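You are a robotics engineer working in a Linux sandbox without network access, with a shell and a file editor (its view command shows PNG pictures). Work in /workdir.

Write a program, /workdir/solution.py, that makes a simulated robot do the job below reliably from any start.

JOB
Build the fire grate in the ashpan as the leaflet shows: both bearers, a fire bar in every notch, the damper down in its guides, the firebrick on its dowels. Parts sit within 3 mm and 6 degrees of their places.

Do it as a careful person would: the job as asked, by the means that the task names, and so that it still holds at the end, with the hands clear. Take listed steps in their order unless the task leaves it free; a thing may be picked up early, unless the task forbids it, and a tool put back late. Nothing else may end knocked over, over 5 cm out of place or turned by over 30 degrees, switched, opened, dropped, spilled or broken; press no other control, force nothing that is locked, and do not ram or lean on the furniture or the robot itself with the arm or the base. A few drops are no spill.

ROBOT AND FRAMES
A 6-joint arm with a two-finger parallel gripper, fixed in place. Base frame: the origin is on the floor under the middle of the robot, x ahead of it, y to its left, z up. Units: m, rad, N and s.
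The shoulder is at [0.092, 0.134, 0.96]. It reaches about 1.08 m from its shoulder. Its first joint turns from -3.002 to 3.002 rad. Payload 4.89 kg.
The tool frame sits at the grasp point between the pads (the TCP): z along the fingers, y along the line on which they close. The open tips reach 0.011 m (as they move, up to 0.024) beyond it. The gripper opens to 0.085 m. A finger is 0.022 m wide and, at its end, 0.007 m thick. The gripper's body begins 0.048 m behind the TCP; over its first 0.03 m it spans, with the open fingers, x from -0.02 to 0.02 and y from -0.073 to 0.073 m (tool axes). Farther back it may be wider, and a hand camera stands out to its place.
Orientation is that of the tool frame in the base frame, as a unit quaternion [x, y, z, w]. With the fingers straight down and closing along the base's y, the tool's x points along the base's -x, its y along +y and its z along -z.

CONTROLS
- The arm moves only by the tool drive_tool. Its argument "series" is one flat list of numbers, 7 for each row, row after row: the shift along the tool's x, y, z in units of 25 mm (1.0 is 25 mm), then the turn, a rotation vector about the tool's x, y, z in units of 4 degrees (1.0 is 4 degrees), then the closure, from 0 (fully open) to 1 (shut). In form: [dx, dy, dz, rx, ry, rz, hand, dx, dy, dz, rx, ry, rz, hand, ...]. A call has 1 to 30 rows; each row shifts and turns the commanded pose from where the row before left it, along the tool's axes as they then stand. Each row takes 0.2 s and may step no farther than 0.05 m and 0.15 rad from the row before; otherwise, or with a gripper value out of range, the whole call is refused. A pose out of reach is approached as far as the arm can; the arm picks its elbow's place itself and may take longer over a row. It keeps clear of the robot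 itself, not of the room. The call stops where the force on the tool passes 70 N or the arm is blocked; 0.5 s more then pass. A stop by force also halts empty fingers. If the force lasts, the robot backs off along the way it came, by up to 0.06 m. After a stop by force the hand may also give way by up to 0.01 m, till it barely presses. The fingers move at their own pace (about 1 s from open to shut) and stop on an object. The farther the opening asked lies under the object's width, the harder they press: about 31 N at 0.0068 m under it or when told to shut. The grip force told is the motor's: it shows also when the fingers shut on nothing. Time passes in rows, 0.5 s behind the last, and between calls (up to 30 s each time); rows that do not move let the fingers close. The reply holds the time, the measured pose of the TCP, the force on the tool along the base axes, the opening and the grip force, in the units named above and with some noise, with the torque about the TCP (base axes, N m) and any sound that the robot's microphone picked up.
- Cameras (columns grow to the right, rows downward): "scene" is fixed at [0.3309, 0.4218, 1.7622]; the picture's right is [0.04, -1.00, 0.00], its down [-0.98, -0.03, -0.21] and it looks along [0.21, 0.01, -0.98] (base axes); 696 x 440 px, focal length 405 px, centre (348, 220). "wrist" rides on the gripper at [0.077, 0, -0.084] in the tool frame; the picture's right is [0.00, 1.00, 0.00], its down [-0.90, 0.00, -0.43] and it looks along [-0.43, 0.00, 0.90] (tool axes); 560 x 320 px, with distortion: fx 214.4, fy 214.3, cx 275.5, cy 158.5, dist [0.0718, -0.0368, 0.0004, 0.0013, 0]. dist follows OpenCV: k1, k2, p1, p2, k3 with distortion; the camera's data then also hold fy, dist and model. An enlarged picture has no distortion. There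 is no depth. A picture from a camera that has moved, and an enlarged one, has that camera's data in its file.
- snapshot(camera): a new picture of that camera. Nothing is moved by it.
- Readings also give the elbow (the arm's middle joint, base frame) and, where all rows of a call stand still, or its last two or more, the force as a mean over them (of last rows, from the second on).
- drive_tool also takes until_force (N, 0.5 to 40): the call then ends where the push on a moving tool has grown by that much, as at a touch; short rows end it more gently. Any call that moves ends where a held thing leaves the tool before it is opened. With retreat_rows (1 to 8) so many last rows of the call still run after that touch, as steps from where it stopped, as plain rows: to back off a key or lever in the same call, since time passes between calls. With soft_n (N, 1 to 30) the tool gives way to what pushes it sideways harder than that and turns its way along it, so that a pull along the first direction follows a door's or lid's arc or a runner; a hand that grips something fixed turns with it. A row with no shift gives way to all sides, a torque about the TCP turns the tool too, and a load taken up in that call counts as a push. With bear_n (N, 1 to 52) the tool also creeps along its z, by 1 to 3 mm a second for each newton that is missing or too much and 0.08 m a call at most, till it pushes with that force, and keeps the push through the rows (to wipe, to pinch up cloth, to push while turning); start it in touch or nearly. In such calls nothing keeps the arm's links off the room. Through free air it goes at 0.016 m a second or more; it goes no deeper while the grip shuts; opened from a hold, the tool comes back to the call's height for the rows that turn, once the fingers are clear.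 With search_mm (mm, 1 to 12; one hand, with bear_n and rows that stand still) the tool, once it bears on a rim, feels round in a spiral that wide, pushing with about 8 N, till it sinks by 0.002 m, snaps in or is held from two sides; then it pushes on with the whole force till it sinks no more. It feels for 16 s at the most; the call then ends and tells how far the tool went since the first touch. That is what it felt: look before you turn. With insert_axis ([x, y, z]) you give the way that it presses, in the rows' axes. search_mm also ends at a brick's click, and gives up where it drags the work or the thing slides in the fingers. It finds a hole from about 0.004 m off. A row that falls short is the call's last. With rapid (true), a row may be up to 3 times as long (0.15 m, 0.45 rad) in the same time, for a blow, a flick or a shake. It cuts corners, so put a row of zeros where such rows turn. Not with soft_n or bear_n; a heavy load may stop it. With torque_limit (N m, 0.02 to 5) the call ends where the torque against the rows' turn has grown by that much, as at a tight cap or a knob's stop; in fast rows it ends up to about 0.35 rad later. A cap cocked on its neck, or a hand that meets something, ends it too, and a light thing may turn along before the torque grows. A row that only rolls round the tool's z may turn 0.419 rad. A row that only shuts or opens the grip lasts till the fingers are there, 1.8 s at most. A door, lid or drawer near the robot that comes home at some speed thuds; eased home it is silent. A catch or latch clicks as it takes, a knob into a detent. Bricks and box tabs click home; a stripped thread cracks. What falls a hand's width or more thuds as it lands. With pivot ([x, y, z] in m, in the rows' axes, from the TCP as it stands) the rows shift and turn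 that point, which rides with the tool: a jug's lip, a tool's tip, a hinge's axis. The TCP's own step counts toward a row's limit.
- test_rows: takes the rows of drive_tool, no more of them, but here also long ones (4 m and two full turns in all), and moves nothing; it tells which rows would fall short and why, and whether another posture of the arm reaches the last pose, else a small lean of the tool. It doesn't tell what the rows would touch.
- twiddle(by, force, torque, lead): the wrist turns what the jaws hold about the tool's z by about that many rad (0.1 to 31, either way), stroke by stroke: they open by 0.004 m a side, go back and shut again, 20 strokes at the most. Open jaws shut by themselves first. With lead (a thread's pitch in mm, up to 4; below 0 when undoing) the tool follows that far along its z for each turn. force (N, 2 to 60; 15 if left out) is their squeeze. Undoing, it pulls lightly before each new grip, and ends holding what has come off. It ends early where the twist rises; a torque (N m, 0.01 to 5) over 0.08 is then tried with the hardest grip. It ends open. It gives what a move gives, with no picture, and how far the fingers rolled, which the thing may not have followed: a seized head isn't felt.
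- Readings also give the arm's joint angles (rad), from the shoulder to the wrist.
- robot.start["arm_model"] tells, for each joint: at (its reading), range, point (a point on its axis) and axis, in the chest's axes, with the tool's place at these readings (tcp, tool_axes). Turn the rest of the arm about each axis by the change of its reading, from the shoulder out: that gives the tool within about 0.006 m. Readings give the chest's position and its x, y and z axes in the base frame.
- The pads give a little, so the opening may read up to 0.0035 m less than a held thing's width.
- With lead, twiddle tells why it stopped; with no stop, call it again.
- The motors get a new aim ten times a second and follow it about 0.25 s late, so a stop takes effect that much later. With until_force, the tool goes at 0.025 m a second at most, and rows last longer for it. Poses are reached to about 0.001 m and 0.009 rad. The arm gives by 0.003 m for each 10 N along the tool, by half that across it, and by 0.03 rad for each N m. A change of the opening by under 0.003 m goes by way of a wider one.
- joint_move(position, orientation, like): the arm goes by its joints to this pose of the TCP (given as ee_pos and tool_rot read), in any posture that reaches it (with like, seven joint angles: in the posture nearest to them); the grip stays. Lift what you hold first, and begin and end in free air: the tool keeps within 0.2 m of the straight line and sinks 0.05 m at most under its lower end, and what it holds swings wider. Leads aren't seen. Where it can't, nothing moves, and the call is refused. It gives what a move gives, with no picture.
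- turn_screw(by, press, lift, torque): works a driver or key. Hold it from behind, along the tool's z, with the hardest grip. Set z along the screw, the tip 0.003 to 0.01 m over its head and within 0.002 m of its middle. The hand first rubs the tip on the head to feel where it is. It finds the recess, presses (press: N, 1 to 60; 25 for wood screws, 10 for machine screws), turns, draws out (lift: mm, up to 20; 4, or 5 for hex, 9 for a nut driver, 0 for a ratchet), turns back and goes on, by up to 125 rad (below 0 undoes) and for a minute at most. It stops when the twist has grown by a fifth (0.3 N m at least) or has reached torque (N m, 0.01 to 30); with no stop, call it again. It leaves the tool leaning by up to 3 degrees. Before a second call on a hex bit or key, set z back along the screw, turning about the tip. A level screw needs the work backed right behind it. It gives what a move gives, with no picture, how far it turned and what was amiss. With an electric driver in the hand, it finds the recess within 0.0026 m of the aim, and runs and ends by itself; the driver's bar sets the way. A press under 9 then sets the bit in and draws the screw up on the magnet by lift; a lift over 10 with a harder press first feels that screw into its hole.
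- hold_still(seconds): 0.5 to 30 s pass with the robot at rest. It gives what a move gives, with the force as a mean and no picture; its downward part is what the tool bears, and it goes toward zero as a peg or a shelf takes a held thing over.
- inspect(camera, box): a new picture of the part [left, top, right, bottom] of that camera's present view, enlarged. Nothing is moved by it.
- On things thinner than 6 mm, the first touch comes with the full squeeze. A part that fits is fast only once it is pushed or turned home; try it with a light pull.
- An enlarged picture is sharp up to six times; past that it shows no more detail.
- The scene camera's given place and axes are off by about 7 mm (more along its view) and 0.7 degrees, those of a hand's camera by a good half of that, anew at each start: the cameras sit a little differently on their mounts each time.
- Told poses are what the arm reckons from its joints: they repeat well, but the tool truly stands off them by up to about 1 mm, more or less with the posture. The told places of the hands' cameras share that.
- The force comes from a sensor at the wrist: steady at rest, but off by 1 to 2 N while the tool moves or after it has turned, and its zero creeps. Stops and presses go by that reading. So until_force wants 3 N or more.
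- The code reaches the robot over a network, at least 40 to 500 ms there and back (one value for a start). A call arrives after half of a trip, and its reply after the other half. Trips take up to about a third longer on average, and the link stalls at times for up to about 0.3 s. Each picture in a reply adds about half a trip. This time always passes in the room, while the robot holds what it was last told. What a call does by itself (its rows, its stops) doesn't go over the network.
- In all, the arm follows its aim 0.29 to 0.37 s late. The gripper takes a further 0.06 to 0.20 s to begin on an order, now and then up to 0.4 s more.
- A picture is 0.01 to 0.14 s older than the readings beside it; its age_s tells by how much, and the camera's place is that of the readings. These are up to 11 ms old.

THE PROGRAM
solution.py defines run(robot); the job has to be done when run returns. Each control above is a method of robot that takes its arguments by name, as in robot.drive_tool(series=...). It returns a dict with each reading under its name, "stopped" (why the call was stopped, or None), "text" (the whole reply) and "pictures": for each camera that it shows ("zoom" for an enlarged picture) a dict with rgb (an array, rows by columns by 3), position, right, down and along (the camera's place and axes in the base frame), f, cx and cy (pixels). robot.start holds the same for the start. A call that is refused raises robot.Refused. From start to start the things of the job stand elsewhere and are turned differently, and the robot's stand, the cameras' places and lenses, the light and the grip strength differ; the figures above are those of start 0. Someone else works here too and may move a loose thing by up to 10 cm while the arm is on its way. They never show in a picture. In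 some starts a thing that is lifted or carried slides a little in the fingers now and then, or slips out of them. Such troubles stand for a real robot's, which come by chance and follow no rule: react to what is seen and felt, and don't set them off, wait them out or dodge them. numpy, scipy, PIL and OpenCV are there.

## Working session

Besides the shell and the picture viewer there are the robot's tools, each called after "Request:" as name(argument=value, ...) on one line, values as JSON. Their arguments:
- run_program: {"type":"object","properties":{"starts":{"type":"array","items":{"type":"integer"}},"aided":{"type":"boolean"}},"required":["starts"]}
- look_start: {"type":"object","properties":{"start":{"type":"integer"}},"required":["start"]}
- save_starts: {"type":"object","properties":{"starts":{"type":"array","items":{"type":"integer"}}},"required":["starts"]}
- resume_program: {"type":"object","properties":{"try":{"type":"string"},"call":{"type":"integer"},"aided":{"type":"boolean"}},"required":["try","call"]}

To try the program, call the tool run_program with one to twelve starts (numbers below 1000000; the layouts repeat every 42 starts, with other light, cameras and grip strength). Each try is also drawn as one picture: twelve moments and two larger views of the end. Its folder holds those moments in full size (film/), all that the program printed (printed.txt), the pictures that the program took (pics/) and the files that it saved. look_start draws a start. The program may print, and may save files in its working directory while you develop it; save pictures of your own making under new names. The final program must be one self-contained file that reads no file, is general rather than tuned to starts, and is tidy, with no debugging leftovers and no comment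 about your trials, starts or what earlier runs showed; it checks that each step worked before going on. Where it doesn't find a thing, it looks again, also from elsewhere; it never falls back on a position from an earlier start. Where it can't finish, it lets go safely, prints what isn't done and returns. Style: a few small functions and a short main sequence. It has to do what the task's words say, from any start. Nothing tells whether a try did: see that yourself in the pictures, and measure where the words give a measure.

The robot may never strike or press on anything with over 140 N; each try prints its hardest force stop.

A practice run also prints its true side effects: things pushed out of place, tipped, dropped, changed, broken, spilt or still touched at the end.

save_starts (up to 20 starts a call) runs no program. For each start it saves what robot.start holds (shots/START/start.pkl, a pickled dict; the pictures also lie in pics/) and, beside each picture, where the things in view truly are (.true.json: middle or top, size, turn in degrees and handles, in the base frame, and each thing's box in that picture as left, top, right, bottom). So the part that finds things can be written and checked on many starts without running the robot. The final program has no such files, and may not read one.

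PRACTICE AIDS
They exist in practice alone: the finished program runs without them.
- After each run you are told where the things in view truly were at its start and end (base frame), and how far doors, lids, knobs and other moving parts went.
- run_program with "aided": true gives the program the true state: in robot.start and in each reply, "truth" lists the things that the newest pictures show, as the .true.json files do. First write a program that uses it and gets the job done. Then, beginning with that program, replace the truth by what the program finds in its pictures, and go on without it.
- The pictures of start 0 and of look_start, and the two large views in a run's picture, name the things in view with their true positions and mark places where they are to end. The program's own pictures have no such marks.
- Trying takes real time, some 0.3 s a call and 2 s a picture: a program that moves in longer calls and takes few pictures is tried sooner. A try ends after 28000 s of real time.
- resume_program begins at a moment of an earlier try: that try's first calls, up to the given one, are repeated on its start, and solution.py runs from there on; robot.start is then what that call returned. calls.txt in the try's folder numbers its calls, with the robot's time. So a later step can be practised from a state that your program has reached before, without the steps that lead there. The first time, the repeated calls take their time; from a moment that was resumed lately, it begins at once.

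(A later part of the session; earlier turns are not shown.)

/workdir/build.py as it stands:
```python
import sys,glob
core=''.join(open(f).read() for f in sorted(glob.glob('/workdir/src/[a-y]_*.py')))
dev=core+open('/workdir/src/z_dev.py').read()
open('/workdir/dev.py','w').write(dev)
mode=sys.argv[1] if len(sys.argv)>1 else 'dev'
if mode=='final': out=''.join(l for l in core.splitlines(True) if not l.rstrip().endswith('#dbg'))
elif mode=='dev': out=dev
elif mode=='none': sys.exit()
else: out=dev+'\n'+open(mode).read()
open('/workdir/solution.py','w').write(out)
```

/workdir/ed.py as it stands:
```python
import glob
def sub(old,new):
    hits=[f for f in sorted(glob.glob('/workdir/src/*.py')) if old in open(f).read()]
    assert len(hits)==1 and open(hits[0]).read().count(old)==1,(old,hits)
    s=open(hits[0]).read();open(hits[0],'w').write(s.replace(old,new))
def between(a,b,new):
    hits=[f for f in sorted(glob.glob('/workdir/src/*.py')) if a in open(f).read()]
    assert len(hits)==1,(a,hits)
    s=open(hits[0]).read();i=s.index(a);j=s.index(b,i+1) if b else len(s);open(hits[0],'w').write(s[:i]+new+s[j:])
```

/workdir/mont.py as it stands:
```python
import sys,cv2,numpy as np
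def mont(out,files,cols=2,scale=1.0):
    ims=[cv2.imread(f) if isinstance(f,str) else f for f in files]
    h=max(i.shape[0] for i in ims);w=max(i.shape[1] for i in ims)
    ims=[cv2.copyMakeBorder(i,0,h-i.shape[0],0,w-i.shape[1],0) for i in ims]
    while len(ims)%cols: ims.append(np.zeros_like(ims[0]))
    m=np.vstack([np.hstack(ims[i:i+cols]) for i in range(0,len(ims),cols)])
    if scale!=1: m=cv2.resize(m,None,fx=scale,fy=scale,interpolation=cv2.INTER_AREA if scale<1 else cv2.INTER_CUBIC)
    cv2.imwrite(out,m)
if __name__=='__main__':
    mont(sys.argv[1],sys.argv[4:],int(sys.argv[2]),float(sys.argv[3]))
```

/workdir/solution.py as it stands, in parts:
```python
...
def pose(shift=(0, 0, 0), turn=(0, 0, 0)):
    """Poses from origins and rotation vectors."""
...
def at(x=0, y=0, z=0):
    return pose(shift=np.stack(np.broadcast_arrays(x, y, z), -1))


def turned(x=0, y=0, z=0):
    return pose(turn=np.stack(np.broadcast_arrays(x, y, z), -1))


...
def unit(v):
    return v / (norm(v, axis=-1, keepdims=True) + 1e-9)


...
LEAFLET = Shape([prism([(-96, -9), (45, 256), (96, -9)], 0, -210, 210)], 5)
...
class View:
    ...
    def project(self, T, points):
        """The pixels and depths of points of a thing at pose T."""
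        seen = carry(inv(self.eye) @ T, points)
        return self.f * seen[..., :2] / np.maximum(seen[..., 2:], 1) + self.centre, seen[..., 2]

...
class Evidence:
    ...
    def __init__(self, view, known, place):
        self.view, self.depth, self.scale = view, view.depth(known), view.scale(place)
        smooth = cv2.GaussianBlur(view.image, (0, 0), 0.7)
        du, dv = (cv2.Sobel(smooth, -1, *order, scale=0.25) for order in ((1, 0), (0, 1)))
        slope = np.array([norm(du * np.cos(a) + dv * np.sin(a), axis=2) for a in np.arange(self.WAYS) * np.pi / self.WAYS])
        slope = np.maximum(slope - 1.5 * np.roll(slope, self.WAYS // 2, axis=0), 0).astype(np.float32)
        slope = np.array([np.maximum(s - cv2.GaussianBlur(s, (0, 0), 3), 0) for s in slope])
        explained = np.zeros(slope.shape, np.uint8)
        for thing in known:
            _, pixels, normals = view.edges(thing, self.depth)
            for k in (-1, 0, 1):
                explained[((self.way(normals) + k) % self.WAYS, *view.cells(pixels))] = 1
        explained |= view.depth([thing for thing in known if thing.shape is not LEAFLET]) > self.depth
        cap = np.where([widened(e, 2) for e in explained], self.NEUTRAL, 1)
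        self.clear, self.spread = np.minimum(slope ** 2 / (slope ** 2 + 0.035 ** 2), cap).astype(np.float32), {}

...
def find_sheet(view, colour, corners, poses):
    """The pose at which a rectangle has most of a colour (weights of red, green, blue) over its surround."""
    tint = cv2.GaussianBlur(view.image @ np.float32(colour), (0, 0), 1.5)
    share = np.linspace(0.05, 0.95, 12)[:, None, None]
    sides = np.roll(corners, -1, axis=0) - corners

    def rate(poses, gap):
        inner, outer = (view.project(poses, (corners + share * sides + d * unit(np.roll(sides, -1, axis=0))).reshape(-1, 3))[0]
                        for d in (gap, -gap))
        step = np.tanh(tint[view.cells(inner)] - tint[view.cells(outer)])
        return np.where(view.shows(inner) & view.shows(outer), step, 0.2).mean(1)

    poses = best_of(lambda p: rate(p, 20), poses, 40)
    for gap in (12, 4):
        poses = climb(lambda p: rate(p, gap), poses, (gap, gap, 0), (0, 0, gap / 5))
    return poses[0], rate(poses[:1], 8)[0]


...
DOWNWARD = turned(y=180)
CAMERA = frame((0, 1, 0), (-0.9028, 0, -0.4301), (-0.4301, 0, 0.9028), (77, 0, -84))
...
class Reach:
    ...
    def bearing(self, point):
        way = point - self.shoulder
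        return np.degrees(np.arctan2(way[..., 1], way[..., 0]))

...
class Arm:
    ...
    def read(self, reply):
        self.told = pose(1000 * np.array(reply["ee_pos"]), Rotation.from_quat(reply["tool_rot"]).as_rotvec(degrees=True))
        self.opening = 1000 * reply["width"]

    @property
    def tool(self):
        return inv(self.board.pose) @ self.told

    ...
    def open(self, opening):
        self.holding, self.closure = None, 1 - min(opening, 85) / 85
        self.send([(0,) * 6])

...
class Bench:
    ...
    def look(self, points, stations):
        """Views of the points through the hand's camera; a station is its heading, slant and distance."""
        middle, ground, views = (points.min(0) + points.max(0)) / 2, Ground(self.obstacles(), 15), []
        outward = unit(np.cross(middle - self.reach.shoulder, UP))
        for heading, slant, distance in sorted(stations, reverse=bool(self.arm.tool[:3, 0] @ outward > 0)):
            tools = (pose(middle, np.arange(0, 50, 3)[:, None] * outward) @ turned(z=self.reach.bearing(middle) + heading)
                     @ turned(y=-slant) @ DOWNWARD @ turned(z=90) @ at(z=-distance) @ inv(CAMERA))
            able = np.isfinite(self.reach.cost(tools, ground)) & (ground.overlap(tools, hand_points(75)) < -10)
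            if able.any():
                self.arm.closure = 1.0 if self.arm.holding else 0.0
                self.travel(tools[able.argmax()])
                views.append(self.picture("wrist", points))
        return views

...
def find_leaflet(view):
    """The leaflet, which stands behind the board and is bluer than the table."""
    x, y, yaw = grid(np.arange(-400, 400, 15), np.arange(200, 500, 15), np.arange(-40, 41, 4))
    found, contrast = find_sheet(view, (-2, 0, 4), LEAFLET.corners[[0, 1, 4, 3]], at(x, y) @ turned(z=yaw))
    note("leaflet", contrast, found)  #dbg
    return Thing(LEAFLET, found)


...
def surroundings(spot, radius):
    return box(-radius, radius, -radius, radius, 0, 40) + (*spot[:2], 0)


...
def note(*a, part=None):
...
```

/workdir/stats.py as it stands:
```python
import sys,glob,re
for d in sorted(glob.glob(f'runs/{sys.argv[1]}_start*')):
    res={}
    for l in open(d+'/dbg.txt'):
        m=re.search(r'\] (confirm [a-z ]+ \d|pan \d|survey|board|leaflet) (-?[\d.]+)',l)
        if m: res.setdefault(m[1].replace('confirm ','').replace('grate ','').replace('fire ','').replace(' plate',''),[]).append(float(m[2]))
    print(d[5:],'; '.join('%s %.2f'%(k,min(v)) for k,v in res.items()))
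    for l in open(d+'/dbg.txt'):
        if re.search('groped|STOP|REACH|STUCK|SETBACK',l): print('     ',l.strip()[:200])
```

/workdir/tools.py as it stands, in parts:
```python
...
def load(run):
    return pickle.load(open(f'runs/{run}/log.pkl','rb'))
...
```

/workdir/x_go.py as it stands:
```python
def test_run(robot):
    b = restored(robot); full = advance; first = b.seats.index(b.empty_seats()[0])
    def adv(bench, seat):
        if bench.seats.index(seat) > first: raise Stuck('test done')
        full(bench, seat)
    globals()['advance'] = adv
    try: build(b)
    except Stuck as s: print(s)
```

```bash
cd /workdir && python3 mkresume.py 022_start29 404 x_go.py
```

```text
(no output)
```

Request:
resume_program(try="022_start29", call=404, aided=true)

```text
start 29: the program ran to its end; ended at 1282 s after 41 calls; force stops 0; side effects: none; picture: runs/024_start29/film.png
truly, at the start (base frame, m): grate bearer middle [0.824, 0.103, 0.765], turned -45.0 degrees; grate bearer middle [0.859, 0.067, 0.765], turned -45.0 degrees; fire bar middle [0.424, 0.304, 0.763], turned -45.0 degrees; fire bar middle [0.453, 0.332, 0.763], turned -45.0 degrees; fire bar middle [0.481, 0.361, 0.763], turned -45.0 degrees; fire bar middle [0.509, 0.389, 0.763], turned -45.0 degrees; fire bar middle [0.537, 0.417, 0.763], turned -45.0 degrees; fire bar middle [0.566, 0.445, 0.763], turned -45.0 degrees; fire bar middle [0.594, 0.474, 0.763], turned -45.0 degrees; damper plate middle [0.94, 0.049, 0.781], turned -45.0 degrees; firebrick middle [0.851, -0.079, 0.775], turned 36.0 degrees; fire grate board middle [0.682, 0.216, 0.752], turned -45.0 degrees; ashpan middle [0.713, 0.235, 0.767], turned -45.0 degrees
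truly, at the end (base frame, m): grate bearer middle [0.672, 0.276, 0.78], turned -45.0 degrees; grate bearer middle [0.743, 0.205, 0.78], turned -45.0 degrees; fire bar middle [0.681, 0.213, 0.791], turned -45.0 degrees; fire bar middle [0.735, 0.269, 0.791], turned -45.0 degrees; fire bar middle [0.698, 0.231, 0.791], turned -45.0 degrees; fire bar middle [0.707, 0.241, 0.791], turned -45.0 degrees; fire bar middle [0.69, 0.221, 0.791], turned 135.0 degrees; fire bar middle [0.717, 0.25, 0.791], turned -45.0 degrees; fire bar middle [0.726, 0.259, 0.791], turned -45.0 degrees; damper plate middle [0.643, 0.304, 0.785], turned 135.0 degrees; firebrick middle [0.778, 0.169, 0.805], turned 135.0 degrees; ashpan middle [0.713, 0.235, 0.767], turned -45.0 degrees; fire grate board middle [0.682, 0.216, 0.752], turned -45.0 degrees; leaflet middle [0.865, 0.448, 0.873], turned -50.0 degrees
real 203
```

```bash
cd /workdir && python3 build.py final && python3 -m py_compile solution.py && wc solution.py && awk 'length>120{print FILENAME": "FNR": "length}' solution.py; python3 -m pyflakes solution.py 2>&1 | head; python3 - <<'E'
import ast,re,collections
src=open('/workdir/solution.py').read();t=ast.parse(src)
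names=collections.Counter(re.findall(r'[A-Za-z_]\w*',src))
for n in ast.walk(t):
    if isinstance(n,(ast.FunctionDef,ast.ClassDef)) and names[n.name]<2: print('unused def',n.name)
    if isinstance(n,ast.Name) and isinstance(n.ctx,ast.Store) and names[n.id]<2: print('unused name',n.id)
    if isinstance(n,ast.Attribute) and isinstance(n.ctx,ast.Store) and len(re.findall(r'\.'+n.attr+r'\b',src))<2: print('unused attr',n.attr)
for f in ast.walk(t):
    if isinstance(f,ast.FunctionDef):
        st={n.id for n in ast.walk(f) if isinstance(n,ast.Name) and isinstance(n.ctx,ast.Store)}|{a.arg for a in f.args.args}
        ld={n.id for n in ast.walk(f) if isinstance(n,ast.Name) and isinstance(n.ctx,ast.Load)}
        if st-ld-{'_','self'}: print(f.name,'unused',st-ld-{'_','self'})
        if f.end_lineno-f.lineno>22: print('long',f.name,f.end_lineno-f.lineno)
E
grep -n "#" solution.py | grep -v "^.*# -----"
```

```text
 1161  7173 56917 solution.py
solution.py: 355: 123
solution.py: 415: 127
solution.py: 700: 121
solution.py: 852: 122
solution.py: 975: 122
python3.13: No module named pyflakes
unused def run
long fit 25
find_leaflet unused {'contrast'}
```

```bash
cd /workdir && cat > e.py <<'E'
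from ed import *
sub('''        slope = np.array([norm(du * np.cos(a) + dv * np.sin(a), axis=2) for a in np.arange(self.WAYS) * np.pi / self.WAYS])
''','''        angles = np.arange(self.WAYS) * np.pi / self.WAYS
        slope = np.array([norm(du * np.cos(a) + dv * np.sin(a), axis=2) for a in angles])
''')
sub('''    share = np.linspace(0.05, 0.95, 12)[:, None, None]
    sides = np.roll(corners, -1, axis=0) - corners

    def rate(poses, gap):
        inner, outer = (view.project(poses, (corners + share * sides + d * unit(np.roll(sides, -1, axis=0))).reshape(-1, 3))[0]
                        for d in (gap, -gap))
''','''    sides = np.roll(corners, -1, axis=0) - corners
    border, inward = corners + np.linspace(0.05, 0.95, 12)[:, None, None] * sides, unit(np.roll(sides, -1, axis=0))

    def rate(poses, gap):
        inner, outer = (view.project(poses, (border + d * inward).reshape(-1, 3))[0] for d in (gap, -gap))
''')
sub('''        self.told = pose(1000 * np.array(reply["ee_pos"]), Rotation.from_quat(reply["tool_rot"]).as_rotvec(degrees=True))
        self.opening = 1000 * reply["width"]
''','''        turn = Rotation.from_quat(reply["tool_rot"]).as_rotvec(degrees=True)
        self.told, self.opening = pose(1000 * np.array(reply["ee_pos"]), turn), 1000 * reply["width"]
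''')
sub('''    found, contrast = find_sheet(view, (-2, 0, 4), LEAFLET.corners[[0, 1, 4, 3]], at(x, y) @ turned(z=yaw))
    note("leaflet", contrast, found)  #dbg
''','''    found, _ = find_sheet(view, (-2, 0, 4), LEAFLET.corners[[0, 1, 4, 3]], at(x, y) @ turned(z=yaw))
    note("leaflet", _, found)  #dbg
''')
E
python3 e.py; python3 build.py final; awk 'length>120{print FNR": "$0}' solution.py
```

```text
852:             tools = (pose(middle, np.arange(0, 50, 3)[:, None] * outward) @ turned(z=self.reach.bearing(middle) + heading)
975:         views = bench.look(surroundings(spot, radius + 30), [(heading, 25, 260 + radius / 2) for heading in (0, -70, 70)])
```

```bash
cd /workdir && cat > e.py <<'E'
from ed import *
sub('''        for heading, slant, distance in sorted(stations, reverse=bool(self.arm.tool[:3, 0] @ outward > 0)):
            tools = (pose(middle, np.arange(0, 50, 3)[:, None] * outward) @ turned(z=self.reach.bearing(middle) + heading)
                     @ turned(y=-slant) @ DOWNWARD @ turned(z=90) @ at(z=-distance) @ inv(CAMERA))
''','''        leans = pose(middle, np.arange(0, 50, 3)[:, None] * outward) @ turned(z=self.reach.bearing(middle))
        for heading, slant, distance in sorted(stations, reverse=bool(self.arm.tool[:3, 0] @ outward > 0)):
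            eyes = leans @ turned(z=heading) @ turned(y=-slant) @ DOWNWARD @ turned(z=90) @ at(z=-distance)
            tools = eyes @ inv(CAMERA)
''')
sub('''        views = bench.look(surroundings(spot, radius + 30), [(heading, 25, 260 + radius / 2) for heading in (0, -70, 70)])
''','''        stations = [(heading, 25, 260 + radius / 2) for heading in (0, -70, 70)]
        views = bench.look(surroundings(spot, radius + 30), stations)
''')
E
python3 e.py; python3 build.py dev; python3 -m py_compile solution.py; du -sh runs; df -h /workdir | tail -1
```

```text
2.9G	runs
/dev/vda        252G  4.3G   77G   6% /
```

Request:
run_program(starts=[420,421,424,428,431,436,439,440,441,444,446,449], aided=false)

```text
start 420: the program ran to its end; ended at 529 s after 237 calls; force stops 0; side effects: none; picture: runs/025_start420/film.png
truly, at the start (base frame, m): grate bearer middle [0.788, 0.279, 0.765], turned -45.0 degrees; grate bearer middle [0.824, 0.244, 0.765], turned -45.0 degrees; fire bar middle [0.389, 0.481, 0.763], turned -45.0 degrees; fire bar middle [0.417, 0.509, 0.763], turned -45.0 degrees; fire bar middle [0.445, 0.537, 0.763], turned -45.0 degrees; fire bar middle [0.474, 0.566, 0.763], turned -45.0 degrees; fire bar middle [0.502, 0.594, 0.763], turned -45.0 degrees; fire bar middle [0.53, 0.622, 0.763], turned -45.0 degrees; fire bar middle [0.559, 0.651, 0.763], turned -45.0 degrees; damper plate middle [0.905, 0.226, 0.781], turned -45.0 degrees; firebrick middle [0.752, 0.099, 0.775], turned -116.0 degrees
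truly, at the end (base frame, m): grate bearer middle [0.636, 0.453, 0.78], turned -45.0 degrees; grate bearer middle [0.707, 0.382, 0.78], turned -45.0 degrees; fire bar middle [0.644, 0.39, 0.791], turned -45.0 degrees; fire bar middle [0.699, 0.444, 0.791], turned -45.0 degrees; fire bar middle [0.69, 0.436, 0.791], turned -45.0 degrees; fire bar middle [0.681, 0.426, 0.791], turned -45.0 degrees; fire bar middle [0.672, 0.416, 0.791], turned -45.0 degrees; fire bar middle [0.662, 0.408, 0.791], turned -45.0 degrees; fire bar middle [0.653, 0.4, 0.791], turned -45.0 degrees; damper plate middle [0.608, 0.482, 0.785], turned -45.0 degrees; firebrick middle [0.742, 0.346, 0.805], turned -45.0 degrees
The fire grate is built.
real 960

start 421: the program ran to its end; ended at 634 s after 257 calls; force stops 0; side effects: none; picture: runs/025_start421/film.png
truly, at the start (base frame, m): grate bearer middle [0.824, 0.315, 0.765], turned -45.0 degrees; grate bearer middle [0.859, 0.279, 0.765], turned -45.0 degrees; fire bar middle [0.424, 0.516, 0.763], turned -45.0 degrees; fire bar middle [0.453, 0.544, 0.763], turned -45.0 degrees; fire bar middle [0.481, 0.573, 0.763], turned -45.0 degrees; fire bar middle [0.509, 0.601, 0.763], turned -45.0 degrees; fire bar middle [0.537, 0.629, 0.763], turned -45.0 degrees; fire bar middle [0.566, 0.658, 0.763], turned -45.0 degrees; fire bar middle [0.594, 0.686, 0.763], turned -45.0 degrees; damper plate middle [0.94, 0.262, 0.781], turned -45.0 degrees; firebrick middle [0.974, 0.176, 0.766], turned -57.0 degrees
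truly, at the end (base frame, m): grate bearer middle [0.672, 0.488, 0.78], turned -45.0 degrees; grate bearer middle [0.742, 0.417, 0.78], turned -45.0 degrees; fire bar middle [0.68, 0.425, 0.791], turned -45.0 degrees; fire bar middle [0.735, 0.48, 0.791], turned -45.0 degrees; fire bar middle [0.726, 0.471, 0.791], turned -45.0 degrees; fire bar middle [0.716, 0.462, 0.791], turned -45.0 degrees; fire bar middle [0.706, 0.453, 0.791], turned -45.0 degrees; fire bar middle [0.698, 0.443, 0.791], turned -45.0 degrees; fire bar middle [0.688, 0.434, 0.791], turned -45.0 degrees; damper plate middle [0.644, 0.517, 0.785], turned -45.0 degrees; firebrick middle [0.779, 0.382, 0.805], turned -45.0 degrees
Setback: the part slipped out of the fingers.
The fire grate is built.
real 1051

start 424: the program ran to its end; ended at 584 s after 237 calls; force stops 0; side effects: none; picture: runs/025_start424/film.png
truly, at the start (base frame, m): grate bearer middle [0.894, 0.244, 0.765], turned -45.0 degrees; grate bearer middle [0.93, 0.209, 0.765], turned -45.0 degrees; fire bar middle [0.495, 0.445, 0.763], turned -45.0 degrees; fire bar middle [0.523, 0.474, 0.763], turned -45.0 degrees; fire bar middle [0.552, 0.502, 0.763], turned -45.0 degrees; fire bar middle [0.58, 0.53, 0.763], turned -45.0 degrees; fire bar middle [0.608, 0.559, 0.763], turned -45.0 degrees; fire bar middle [0.636, 0.587, 0.763], turned -45.0 degrees; fire bar middle [0.665, 0.615, 0.763], turned -45.0 degrees; damper plate middle [1.011, 0.191, 0.781], turned -45.0 degrees; firebrick middle [0.909, 0.038, 0.775], turned 15.0 degrees; fire grate board middle [0.753, 0.357, 0.752], turned -45.0 degrees; ashpan middle [0.783, 0.376, 0.767], turned -45.0 degrees
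truly, at the end (base frame, m): grate bearer middle [0.743, 0.417, 0.78], turned -45.0 degrees; grate bearer middle [0.814, 0.347, 0.78], turned -45.0 degrees; fire bar middle [0.751, 0.354, 0.791], turned -45.0 degrees; fire bar middle [0.805, 0.409, 0.791], turned -45.0 degrees; fire bar middle [0.797, 0.4, 0.791], turned -45.0 degrees; fire bar middle [0.787, 0.391, 0.791], turned -45.0 degrees; fire bar middle [0.778, 0.382, 0.791], turned -45.0 degrees; fire bar middle [0.768, 0.373, 0.791], turned -45.0 degrees; fire bar middle [0.76, 0.363, 0.791], turned -45.0 degrees; damper plate middle [0.714, 0.446, 0.785], turned -45.0 degrees; firebrick middle [0.849, 0.311, 0.805], turned -45.0 degrees
The fire grate is built.
real 995

start 428: the program ran to its end; ended at 557 s after 237 calls; force stops 0; side effects: none; picture: runs/025_start428/film.png
truly, at the start (base frame, m): grate bearer middle [0.824, 0.173, 0.765], turned -45.0 degrees; grate bearer middle [0.859, 0.138, 0.765], turned -45.0 degrees; fire bar middle [0.424, 0.375, 0.763], turned -45.0 degrees; fire bar middle [0.453, 0.403, 0.763], turned -45.0 degrees; fire bar middle [0.481, 0.431, 0.763], turned -45.0 degrees; fire bar middle [0.509, 0.46, 0.763], turned -45.0 degrees; fire bar middle [0.537, 0.488, 0.763], turned -45.0 degrees; fire bar middle [0.566, 0.516, 0.763], turned -45.0 degrees; fire bar middle [0.594, 0.544, 0.763], turned -45.0 degrees; damper plate middle [0.94, 0.12, 0.781], turned -45.0 degrees; firebrick middle [0.887, 0.044, 0.775], turned 56.0 degrees
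truly, at the end (base frame, m): grate bearer middle [0.672, 0.346, 0.78], turned -45.0 degrees; grate bearer middle [0.742, 0.275, 0.78], turned -45.0 degrees; fire bar middle [0.679, 0.283, 0.791], turned -45.0 degrees; fire bar middle [0.734, 0.338, 0.791], turned -45.0 degrees; fire bar middle [0.725, 0.329, 0.791], turned -45.0 degrees; fire bar middle [0.716, 0.32, 0.791], turned -45.0 degrees; fire bar middle [0.707, 0.311, 0.791], turned -45.0 degrees; fire bar middle [0.697, 0.301, 0.791], turned -45.0 degrees; fire bar middle [0.688, 0.292, 0.791], turned -45.0 degrees; damper plate middle [0.644, 0.375, 0.785], turned -45.0 degrees; firebrick middle [0.778, 0.24, 0.805], turned -45.0 degrees
The fire grate is built.
real 981

start 431: the program ran to its end; ended at 726 s after 297 calls; force stops 0; side effects: none; picture: runs/025_start431/film.png
truly, at the start (base frame, m): grate bearer middle [0.788, 0.209, 0.765], turned -45.0 degrees; grate bearer middle [0.824, 0.173, 0.765], turned -45.0 degrees; fire bar middle [0.389, 0.41, 0.763], turned -45.0 degrees; fire bar middle [0.417, 0.438, 0.763], turned -45.0 degrees; fire bar middle [0.445, 0.467, 0.763], turned -45.0 degrees; fire bar middle [0.474, 0.495, 0.763], turned -45.0 degrees; fire bar middle [0.502, 0.523, 0.763], turned -45.0 degrees; fire bar middle [0.53, 0.552, 0.763], turned -45.0 degrees; fire bar middle [0.559, 0.58, 0.763], turned -45.0 degrees; damper plate middle [0.905, 0.156, 0.781], turned -45.0 degrees; firebrick middle [0.991, 0.114, 0.766], turned -111.0 degrees; fire grate board middle [0.647, 0.322, 0.752], turned -45.0 degrees; ashpan middle [0.677, 0.341, 0.767], turned -45.0 degrees
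truly, at the end (base frame, m): grate bearer middle [0.636, 0.381, 0.78], turned -45.0 degrees; grate bearer middle [0.707, 0.311, 0.78], turned -45.0 degrees; fire bar middle [0.645, 0.318, 0.791], turned -44.0 degrees; fire bar middle [0.7, 0.374, 0.791], turned -45.0 degrees; fire bar middle [0.69, 0.365, 0.791], turned -45.0 degrees; fire bar middle [0.681, 0.355, 0.791], turned -44.0 degrees; fire bar middle [0.672, 0.346, 0.791], turned -45.0 degrees; fire bar middle [0.663, 0.336, 0.791], turned -45.0 degrees; fire bar middle [0.653, 0.328, 0.791], turned -45.0 degrees; damper plate middle [0.607, 0.41, 0.785], turned -45.0 degrees; firebrick middle [0.743, 0.276, 0.805], turned -44.0 degrees
The fire grate is built.
real 1183

start 436: the program ran to its end; ended at 521 s after 237 calls; force stops 0; side effects: none; picture: runs/025_start436/film.png
truly, at the start (base frame, m): grate bearer middle [0.824, 0.244, 0.765], turned -45.0 degrees; grate bearer middle [0.859, 0.209, 0.765], turned -45.0 degrees; fire bar middle [0.424, 0.445, 0.763], turned -45.0 degrees; fire bar middle [0.453, 0.474, 0.763], turned -45.0 degrees; fire bar middle [0.481, 0.502, 0.763], turned -45.0 degrees; fire bar middle [0.509, 0.53, 0.763], turned -45.0 degrees; fire bar middle [0.537, 0.559, 0.763], turned -45.0 degrees; fire bar middle [0.566, 0.587, 0.763], turned -45.0 degrees; fire bar middle [0.594, 0.615, 0.763], turned -45.0 degrees; damper plate middle [0.94, 0.191, 0.781], turned -45.0 degrees; firebrick middle [0.755, 0.076, 0.775], turned -25.0 degrees
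truly, at the end (base frame, m): grate bearer middle [0.671, 0.417, 0.78], turned -45.0 degrees; grate bearer middle [0.742, 0.346, 0.78], turned -45.0 degrees; fire bar middle [0.679, 0.353, 0.791], turned -45.0 degrees; fire bar middle [0.734, 0.409, 0.791], turned -45.0 degrees; fire bar middle [0.725, 0.4, 0.791], turned -45.0 degrees; fire bar middle [0.716, 0.391, 0.791], turned -45.0 degrees; fire bar middle [0.706, 0.381, 0.791], turned -45.0 degrees; fire bar middle [0.697, 0.372, 0.791], turned -45.0 degrees; fire bar middle [0.689, 0.362, 0.791], turned -45.0 degrees; damper plate middle [0.644, 0.446, 0.785], turned -45.0 degrees; firebrick middle [0.779, 0.311, 0.805], turned -45.0 degrees
The fire grate is built.
real 938

start 439: the program ran to its end; ended at 583 s after 237 calls; force stops 0; side effects: none; picture: runs/025_start439/film.png
truly, at the start (base frame, m): grate bearer middle [0.753, 0.244, 0.765], turned -45.0 degrees; grate bearer middle [0.788, 0.209, 0.765], turned -45.0 degrees; fire bar middle [0.354, 0.445, 0.763], turned -45.0 degrees; fire bar middle [0.382, 0.474, 0.763], turned -45.0 degrees; fire bar middle [0.41, 0.502, 0.763], turned -45.0 degrees; fire bar middle [0.438, 0.53, 0.763], turned -45.0 degrees; fire bar middle [0.467, 0.559, 0.763], turned -45.0 degrees; fire bar middle [0.495, 0.587, 0.763], turned -45.0 degrees; fire bar middle [0.523, 0.615, 0.763], turned -45.0 degrees; damper plate middle [0.87, 0.191, 0.781], turned -45.0 degrees; firebrick middle [0.734, 0.083, 0.775], turned 9.0 degrees
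truly, at the end (base frame, m): grate bearer middle [0.601, 0.417, 0.78], turned -45.0 degrees; grate bearer middle [0.671, 0.346, 0.78], turned -45.0 degrees; fire bar middle [0.608, 0.354, 0.791], turned -45.0 degrees; fire bar middle [0.663, 0.409, 0.791], turned -45.0 degrees; fire bar middle [0.654, 0.4, 0.791], turned -45.0 degrees; fire bar middle [0.646, 0.391, 0.791], turned -45.0 degrees; fire bar middle [0.637, 0.381, 0.791], turned -45.0 degrees; fire bar middle [0.627, 0.372, 0.791], turned -45.0 degrees; fire bar middle [0.617, 0.363, 0.791], turned -45.0 degrees; damper plate middle [0.572, 0.446, 0.785], turned -45.0 degrees; firebrick middle [0.708, 0.311, 0.805], turned -45.0 degrees
The fire grate is built.
real 1018

start 440: the program ran to its end; ended at 619 s after 254 calls; force stops 0; side effects: none; picture: runs/025_start440/film.png
truly, at the start (base frame, m): grate bearer middle [0.859, 0.35, 0.765], turned -45.0 degrees; grate bearer middle [0.894, 0.315, 0.765], turned -45.0 degrees; fire bar middle [0.46, 0.552, 0.763], turned -45.0 degrees; fire bar middle [0.488, 0.58, 0.763], turned -45.0 degrees; fire bar middle [0.516, 0.608, 0.763], turned -45.0 degrees; fire bar middle [0.544, 0.636, 0.763], turned -45.0 degrees; fire bar middle [0.573, 0.665, 0.763], turned -45.0 degrees; fire bar middle [0.601, 0.693, 0.763], turned -45.0 degrees; fire bar middle [0.629, 0.721, 0.763], turned -45.0 degrees; damper plate middle [0.976, 0.297, 0.781], turned -45.0 degrees; firebrick middle [0.998, 0.45, 0.751], turned -149.0 degrees
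truly, at the end (base frame, m): grate bearer middle [0.707, 0.524, 0.78], turned -45.0 degrees; grate bearer middle [0.778, 0.453, 0.78], turned -45.0 degrees; fire bar middle [0.716, 0.461, 0.791], turned -45.0 degrees; fire bar middle [0.771, 0.516, 0.791], turned -45.0 degrees; fire bar middle [0.762, 0.507, 0.791], turned -45.0 degrees; fire bar middle [0.752, 0.498, 0.791], turned -45.0 degrees; fire bar middle [0.743, 0.488, 0.791], turned -45.0 degrees; fire bar middle [0.734, 0.479, 0.791], turned -45.0 degrees; fire bar middle [0.724, 0.47, 0.791], turned -45.0 degrees; damper plate middle [0.679, 0.552, 0.785], turned -45.0 degrees; firebrick middle [0.814, 0.417, 0.805], turned -45.0 degrees
The fire grate is built.
real 1129

start 441: the program ran to its end; ended at 657 s after 254 calls; force stops 0; side effects: none; picture: runs/025_start441/film.png
truly, at the start (base frame, m): grate bearer middle [0.824, 0.173, 0.765], turned -45.0 degrees; grate bearer middle [0.859, 0.138, 0.765], turned -45.0 degrees; fire bar middle [0.424, 0.375, 0.763], turned -45.0 degrees; fire bar middle [0.453, 0.403, 0.763], turned -45.0 degrees; fire bar middle [0.481, 0.431, 0.763], turned -45.0 degrees; fire bar middle [0.509, 0.46, 0.763], turned -45.0 degrees; fire bar middle [0.537, 0.488, 0.763], turned -45.0 degrees; fire bar middle [0.566, 0.516, 0.763], turned -45.0 degrees; fire bar middle [0.594, 0.544, 0.763], turned -45.0 degrees; damper plate middle [0.94, 0.12, 0.781], turned -45.0 degrees; firebrick middle [1.06, 0.164, 0.751], turned 175.0 degrees; fire grate board middle [0.682, 0.286, 0.752], turned -45.0 degrees
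truly, at the end (base frame, m): grate bearer middle [0.671, 0.346, 0.78], turned -45.0 degrees; grate bearer middle [0.742, 0.276, 0.78], turned -45.0 degrees; fire bar middle [0.679, 0.283, 0.791], turned -45.0 degrees; fire bar middle [0.734, 0.338, 0.791], turned -45.0 degrees; fire bar middle [0.725, 0.329, 0.791], turned -45.0 degrees; fire bar middle [0.716, 0.32, 0.791], turned -45.0 degrees; fire bar middle [0.706, 0.311, 0.791], turned -45.0 degrees; fire bar middle [0.697, 0.302, 0.791], turned -45.0 degrees; fire bar middle [0.688, 0.293, 0.791], turned -45.0 degrees; damper plate middle [0.643, 0.375, 0.785], turned -45.0 degrees; firebrick middle [0.778, 0.24, 0.805], turned -44.0 degrees
The fire grate is built.
real 1143

start 444: the program ran to its end; ended at 546 s after 237 calls; force stops 0; side effects: none; picture: runs/025_start444/film.png
truly, at the start (base frame, m): grate bearer middle [0.753, 0.244, 0.765], turned -45.0 degrees; grate bearer middle [0.788, 0.209, 0.765], turned -45.0 degrees; fire bar middle [0.354, 0.445, 0.763], turned -45.0 degrees; fire bar middle [0.382, 0.474, 0.763], turned -45.0 degrees; fire bar middle [0.41, 0.502, 0.763], turned -45.0 degrees; fire bar middle [0.438, 0.53, 0.763], turned -45.0 degrees; fire bar middle [0.467, 0.559, 0.763], turned -45.0 degrees; fire bar middle [0.495, 0.587, 0.763], turned -45.0 degrees; fire bar middle [0.523, 0.615, 0.763], turned -45.0 degrees; damper plate middle [0.87, 0.191, 0.781], turned -45.0 degrees; firebrick middle [0.762, 0.469, 0.766], turned 47.0 degrees
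truly, at the end (base frame, m): grate bearer middle [0.601, 0.417, 0.78], turned -45.0 degrees; grate bearer middle [0.672, 0.346, 0.78], turned -45.0 degrees; fire bar middle [0.61, 0.354, 0.791], turned -45.0 degrees; fire bar middle [0.665, 0.409, 0.791], turned -45.0 degrees; fire bar middle [0.655, 0.4, 0.791], turned -45.0 degrees; fire bar middle [0.646, 0.391, 0.791], turned -45.0 degrees; fire bar middle [0.637, 0.382, 0.791], turned -45.0 degrees; fire bar middle [0.628, 0.372, 0.791], turned -45.0 degrees; fire bar middle [0.619, 0.363, 0.791], turned -45.0 degrees; damper plate middle [0.573, 0.446, 0.785], turned -45.0 degrees; firebrick middle [0.708, 0.311, 0.805], turned -45.0 degrees
The fire grate is built.
real 958

start 446: the program ran to its end; ended at 622 s after 273 calls; force stops 0; side effects: none; picture: runs/025_start446/film.png
truly, at the start (base frame, m): grate bearer middle [0.824, 0.173, 0.765], turned -45.0 degrees; grate bearer middle [0.859, 0.138, 0.765], turned -45.0 degrees; fire bar middle [0.424, 0.375, 0.763], turned -45.0 degrees; fire bar middle [0.453, 0.403, 0.763], turned -45.0 degrees; fire bar middle [0.481, 0.431, 0.763], turned -45.0 degrees; fire bar middle [0.509, 0.46, 0.763], turned -45.0 degrees; fire bar middle [0.537, 0.488, 0.763], turned -45.0 degrees; fire bar middle [0.566, 0.516, 0.763], turned -45.0 degrees; fire bar middle [0.594, 0.544, 0.763], turned -45.0 degrees; damper plate middle [0.94, 0.12, 0.781], turned -45.0 degrees; firebrick middle [0.742, 0.1, 0.775], turned 154.0 degrees
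truly, at the end (base frame, m): grate bearer middle [0.672, 0.347, 0.78], turned -45.0 degrees; grate bearer middle [0.743, 0.276, 0.78], turned -45.0 degrees; fire bar middle [0.68, 0.284, 0.791], turned -45.0 degrees; fire bar middle [0.735, 0.339, 0.791], turned -45.0 degrees; fire bar middle [0.726, 0.33, 0.791], turned -45.0 degrees; fire bar middle [0.717, 0.321, 0.791], turned -45.0 degrees; fire bar middle [0.707, 0.311, 0.791], turned -45.0 degrees; fire bar middle [0.698, 0.302, 0.791], turned -45.0 degrees; fire bar middle [0.689, 0.293, 0.791], turned -45.0 degrees; damper plate middle [0.643, 0.375, 0.785], turned -45.0 degrees; firebrick middle [0.778, 0.24, 0.805], turned 135.0 degrees
Setback: the part slipped out of the fingers.
The fire grate is built.
real 1175

start 449: the program ran to its end; ended at 518 s after 237 calls; force stops 0; side effects: none; picture: runs/025_start449/film.png
truly, at the start (base frame, m): grate bearer middle [0.824, 0.103, 0.765], turned -45.0 degrees; grate bearer middle [0.859, 0.067, 0.765], turned -45.0 degrees; fire bar middle [0.424, 0.304, 0.763], turned -45.0 degrees; fire bar middle [0.453, 0.332, 0.763], turned -45.0 degrees; fire bar middle [0.481, 0.361, 0.763], turned -45.0 degrees; fire bar middle [0.509, 0.389, 0.763], turned -45.0 degrees; fire bar middle [0.537, 0.417, 0.763], turned -45.0 degrees; fire bar middle [0.566, 0.445, 0.763], turned -45.0 degrees; fire bar middle [0.594, 0.474, 0.763], turned -45.0 degrees; damper plate middle [0.94, 0.049, 0.781], turned -45.0 degrees; firebrick middle [0.851, -0.079, 0.775], turned 36.0 degrees
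truly, at the end (base frame, m): grate bearer middle [0.672, 0.276, 0.78], turned -45.0 degrees; grate bearer middle [0.743, 0.205, 0.78], turned -45.0 degrees; fire bar middle [0.68, 0.213, 0.791], turned -45.0 degrees; fire bar middle [0.735, 0.268, 0.791], turned -45.0 degrees; fire bar middle [0.725, 0.26, 0.791], turned -45.0 degrees; fire bar middle [0.717, 0.25, 0.791], turned -45.0 degrees; fire bar middle [0.707, 0.24, 0.791], turned -45.0 degrees; fire bar middle [0.698, 0.231, 0.791], turned -45.0 degrees; fire bar middle [0.688, 0.222, 0.791], turned -45.0 degrees; damper plate middle [0.643, 0.304, 0.785], turned -45.0 degrees; firebrick middle [0.778, 0.169, 0.805], turned -45.0 degrees
The fire grate is built.
real 964
```

```bash
cd /workdir; python3 stats.py 025; for s in 421 431 446; do echo == $s; grep -vE "tile|pan [13]" runs/025_start$s/dbg.txt | grep -E -B2 -A1 "SETBACK|search|examine|SHOVE" | cut -c1-210; done
```

```text
025_start420 board 0.91; leaflet 0.74; survey 0.90; firebrick 3 0.97; bearer 1 0.92; pan 1 0.82; pan 3 0.74; bearer 3 0.80; bar 1 1.00; bar 3 0.87; damper 1 0.85; damper 3 0.92; firebrick 1 0.87
025_start421 board 0.89; leaflet 0.76; survey 0.85; firebrick 3 0.83; bearer 1 0.78; pan 1 0.70; pan 3 0.73; bearer 3 0.77; bar 1 0.96; bar 3 0.79; damper 1 0.79; damper 3 0.95; firebrick 1 0.94
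      [791/391 #152] STOP stopped in row 7: the held thing left the tool; the commanded pose is now the measured one
      [792/393 #153] SETBACK the part slipped out of the fingers
025_start424 board 0.71; leaflet 0.86; survey 0.87; firebrick 3 0.85; bearer 1 0.73; pan 1 0.76; pan 3 0.75; bearer 3 0.81; bar 1 0.99; bar 3 0.86; damper 1 0.81; damper 3 0.93; firebrick 1 0.86
025_start428 board 0.88; leaflet 0.70; survey 0.85; firebrick 3 0.91; bearer 1 0.78; pan 1 0.69; pan 3 0.82; bearer 3 0.84; bar 1 0.98; bar 3 0.86; damper 1 0.88; damper 3 0.90; firebrick 1 0.74
025_start431 board 0.71; leaflet 0.69; survey 0.86; firebrick 3 0.15; damper 3 0.84; bearer 1 0.71; pan 1 0.77; pan 3 0.78; bearer 3 0.81; bar 1 0.99; bar 3 0.86; damper 1 0.80; firebrick 1 0.68
025_start436 board 0.92; leaflet 0.69; survey 0.90; firebrick 3 0.93; bearer 1 0.80; pan 1 0.77; pan 3 0.79; bearer 3 0.80; bar 1 0.54; bar 3 0.82; damper 1 0.85; damper 3 0.88; firebrick 1 0.93
025_start439 board 0.92; leaflet 0.77; survey 0.88; firebrick 3 0.96; bearer 1 0.87; pan 1 0.77; pan 3 0.72; bearer 3 0.77; bar 1 0.99; bar 3 0.86; damper 1 0.79; damper 3 0.88; firebrick 1 0.53
025_start440 board 0.90; leaflet 0.85; survey 0.75; firebrick 3 0.82; bearer 1 0.77; pan 1 0.67; pan 3 0.71; bearer 3 0.78; bar 1 0.92; bar 3 0.81; damper 1 0.73; damper 3 0.93; firebrick 1 0.80
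      [1100/588 #239] STOP stopped in row 2: it sank and bears again, or is held from two sides; the commanded pose is now the measured one
      [1100/588 #239] groped True [ 2.47 -0.51  0.68]
025_start441 board 0.75; leaflet 0.84; survey 0.80; firebrick 3 0.85; bearer 1 0.90; pan 1 0.68; pan 3 0.72; bearer 3 0.76; bar 1 0.98; bar 3 0.76; damper 1 0.75; damper 3 0.86; firebrick 1 0.76
      [1112/623 #239] STOP stopped in row 2: it sank and bears again, or is held from two sides; the commanded pose is now the measured one
      [1112/623 #239] groped True [0.86 0.32 1.6 ]
025_start444 board 0.90; leaflet 0.68; survey 0.88; firebrick 3 0.93; bearer 1 0.85; pan 1 0.75; pan 3 0.79; bearer 3 0.83; bar 1 1.00; bar 3 0.88; damper 1 0.73; damper 3 0.94; firebrick 1 0.51
025_start446 board 0.91; leaflet 0.69; survey 0.86; firebrick 3 0.97; bearer 1 0.76; bearer 3 0.83; pan 1 0.74; pan 3 0.82; bar 1 0.99; bar 3 0.89; damper 1 0.85; damper 3 0.91; firebrick 1 0.93
      [521/150 #50] STOP stopped in row 7: the held thing left the tool; the commanded pose is now the measured one
      [523/152 #51] SETBACK the part slipped out of the fingers
025_start449 board 0.84; leaflet 0.85; survey 0.84; firebrick 3 0.88; bearer 1 0.83; pan 1 0.76; pan 3 0.74; bearer 3 0.84; bar 1 0.99; bar 3 0.91; damper 1 0.85; damper 3 0.85; firebrick 1 0.85
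== 421
[110/39 #15] survey 0.854 <682.2 427.5 749.7|0.0 -0.0 -45.0> <0.0 35.1 0.0|0.0 0.0 0.0> <3.8 0.2 0.2|-0.0 -0.1 -0.4> <-3.3 5.6 2.8|-0.5 0.6 0.1>
[434/47 #31] ranking [ 0.16  0.07  0.03  0.02  0.02  0.02  0.    0.    0.    0.    0.    0.    0.   -0.   -0.01]
[483/122 #37] search firebrick [386.96  28.03  15.86] 40 0.138 <384.1 27.9 15.7|18.4 178.4 1.1>
[514/141 #43] examine firebrick 3 0.119 <384.1 28.0 15.7|-0.1 0.0 167.9>
[515/141 #43] confirm firebrick 3 0.826 <384.2 28.3 16.0|-0.3 -0.4 168.0> [0.8  0.84 0.83]
--
[782/380 #147] confirm fire bar 1 0.998 <-245.4 120.4 14.0|-0.0 -0.0 0.1> [1.   0.99 1.  ]
[791/391 #152] STOP stopped in row 7: the held thing left the tool; the commanded pose is now the measured one
[792/393 #153] SETBACK the part slipped out of the fingers
[812/403 #159] search fire bar [-128.87   68.58   83.71] 110 0.174 <-241.7 120.6 13.0|0.8 0.3 0.1>
[838/423 #165] examine fire bar 3 0.189 <-241.4 120.4 14.0|2.2 -0.1 -0.1>
[838/423 #165] confirm fire bar 3 0.966 <-241.3 120.2 14.5|1.6 -0.1 -0.1> [0.9  0.97 0.99]
== 431
[111/38 #15] survey 0.858 <646.4 321.5 748.7|0.0 0.0 -44.8> <0.1 35.3 0.0|0.0 0.0 0.0> <-1.9 -2.6 -1.6|0.2 0.0 -0.2> <4.7 -2.8 2.8|-0.3 0.3 -0.5>
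[441/45 #31] ranking [0.1  0.08 0.05 0.05 0.04 0.04 0.04 0.03 0.03 0.03 0.03 0.02 0.02 0.02 0.01]
[486/113 #37] search firebrick [-285.19 -107.92   72.29] 40 0.067 <-242.8 -76.0 56.5|6.3 -9.1 89.1>
[523/132 #43] examine firebrick 3 0.065 <-253.7 -67.0 54.0|4.2 4.8 -89.8>
[524/132 #43] confirm firebrick 3 0.299 <-253.7 -67.6 54.3|4.3 5.0 -89.5> [0.61 0.3  0.67]
[549/149 #49] search firebrick [-284.77 -111.47   68.16] 40 0.067 <-243.3 -76.1 55.7|9.2 7.5 -90.4>
[579/166 #55] examine firebrick 3 0.069 <-253.8 -67.0 53.8|4.7 4.6 -90.0>
[579/166 #55] confirm firebrick 3 0.301 <-253.8 -67.6 54.2|4.7 4.9 -89.8> [0.64 0.3  0.7 ]
[606/182 #61] search firebrick [-241.76  -78.08   55.67] 40 0.056 <-222.4 -35.2 40.2|7.2 -1.2 91.8>
[630/201 #67] examine firebrick 3 0.074 <-226.4 -27.8 55.0|-124.2 123.8 8.5>
[630/201 #67] confirm firebrick 3 0.149 <-226.4 -28.2 55.1|5.4 5.3 -89.8> [0.63 0.15 0.52]
[659/218 #73] search firebrick [-200 -170    0] 110 0.005 <-218.4 -64.1 56.1|13.7 -34.4 57.0>
[684/238 #79] search firebrick [-400 -170    0] 110 0.008 <-282.0 -77.6 54.5|-67.9 100.1 -54.0>
[710/258 #85] search firebrick [-200   30    0] 110 0.038 <-253.0 -56.7 24.0|-5.3 12.6 90.2>
[732/278 #91] examine firebrick 3 0.063 <-252.0 -62.8 26.1|2.8 -3.2 89.7>
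[732/278 #91] confirm firebrick 3 0.207 <-252.5 -62.9 25.9|3.2 -3.9 88.9> [0.45 0.21 0.52]
[755/297 #97] search firebrick [400  30   0] 110 0.139 <390.7 93.8 15.7|149.4 -98.2 5.4>
[778/315 #103] examine firebrick 3 0.155 <390.3 95.3 15.9|0.1 0.4 -65.6>
[778/315 #103] confirm firebrick 3 0.825 <390.4 95.6 15.7|0.6 0.6 -65.9> [0.82 0.79 0.91]
== 446
[89/39 #15] survey 0.863 <682.1 286.7 748.6|0.0 0.0 -44.9> <0.1 35.1 0.0|0.0 0.0 0.0> <-2.0 -3.0 -2.0|0.3 -0.1 0.0> <-0.7 7.2 7.5|-0.2 0.1 -0.2>
[387/47 #31] ranking [ 0.27  0.27  0.06  0.03  0.03  0.01  0.01  0.01  0.01  0.    0.    0.    0.    0.   -0.  ]
[445/111 #37] search firebrick [176.95 -87.19  26.9 ] 40 0.226 <174.1 -90.2 25.3|0.1 -0.3 -161.5>
[493/129 #43] examine firebrick 3 0.224 <174.1 -90.3 25.2|0.1 -0.2 -161.4>
[494/129 #43] confirm firebrick 3 0.969 <174.1 -90.1 25.0|0.5 0.2 -161.3> [0.97 0.85 1.  ]
--
[512/140 #45] confirm grate bearer 1 0.831 <180.1 19.9 16.5|0.0 0.0 0.1> [0.99 0.83 0.69]
[521/150 #50] STOP stopped in row 7: the held thing left the tool; the commanded pose is now the measured one
[523/152 #51] SETBACK the part slipped out of the fingers
[555/161 #57] search grate bearer [63.63 27.5  74.37] 110 0.202 <152.2 26.4 5.1|-1.3 94.8 1.5>
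[588/181 #63] examine grate bearer 3 0.197 <152.6 26.1 2.7|-1.3 90.2 1.0>
[588/181 #63] confirm grate bearer 3 0.875 <152.7 26.0 2.5|-1.2 91.0 1.4> [0.91 0.87 0.87]
```

```bash
cd /workdir && grep tile runs/025_start431/dbg.txt | cut -c1-120; cat > t.py <<'E'
from tools import *
L=load('025_start431')
idx=[i for i in range(16,32) if L[i][0]=='inspect']
print(idx)
snap=[l for l in L if l[0]=='snapshot'][0][2]['pictures']['scene']['rgb']
a=L[idx[9]][2]['pictures']['zoom']['rgb']
print(a.shape,snap.shape)
h=min(a.shape[0],snap.shape[0])
cv2.imwrite('o/a.png',np.hstack([snap[:h],cv2.resize(a,snap.shape[1::-1])[:h]])[...,::-1])
E
python3 t.py
```

```text
[137/45 #17] tile <-284.8 -111.5 68.2|-78.1 38.4 -41.0> 0.130
[160/45 #18] tile <-285.2 -107.9 72.3|-131.1 74.2 -38.6> 0.149
[181/45 #19] tile <-62.1 -69.2 25.6|58.2 27.1 -158.9> 0.175
[201/45 #20] tile <162.5 -266.7 9.7|-6.5 -10.1 107.1> 0.234
[222/45 #21] tile <294.0 -231.5 -3.8|-65.1 -68.2 75.3> 0.150
[243/45 #22] tile <-299.9 -61.6 51.3|57.0 70.1 -20.5> 0.094
[262/45 #23] tile <-241.8 -78.1 55.7|-78.6 -154.9 15.8> 0.113
[285/45 #24] tile <-65.2 -69.8 29.7|-151.7 -11.6 -55.7> 0.179
[309/45 #25] tile <204.7 85.4 29.9|-153.8 -51.8 56.4> 0.101
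[333/45 #26] tile <366.9 -74.2 34.9|48.0 97.3 77.7> 0.097
[354/45 #27] tile <-296.6 122.3 17.4|25.8 -31.9 86.2> 0.028
[379/45 #28] tile <-255.6 237.0 32.9|130.2 67.5 85.7> 0.105
[400/45 #29] tile <-50.5 120.7 28.4|4.6 -1.7 -47.5> 0.110
[420/45 #30] tile <233.1 119.5 22.8|37.8 -46.9 22.7> 0.103
[441/45 #31] tile <453.9 130.1 2.8|-80.6 -130.5 33.2> 0.085
[17, 18, 19, 20, 21, 22, 23, 24, 25, 26, 27, 28, 29, 30, 31]
(440, 696, 3) (440, 696, 3)
```

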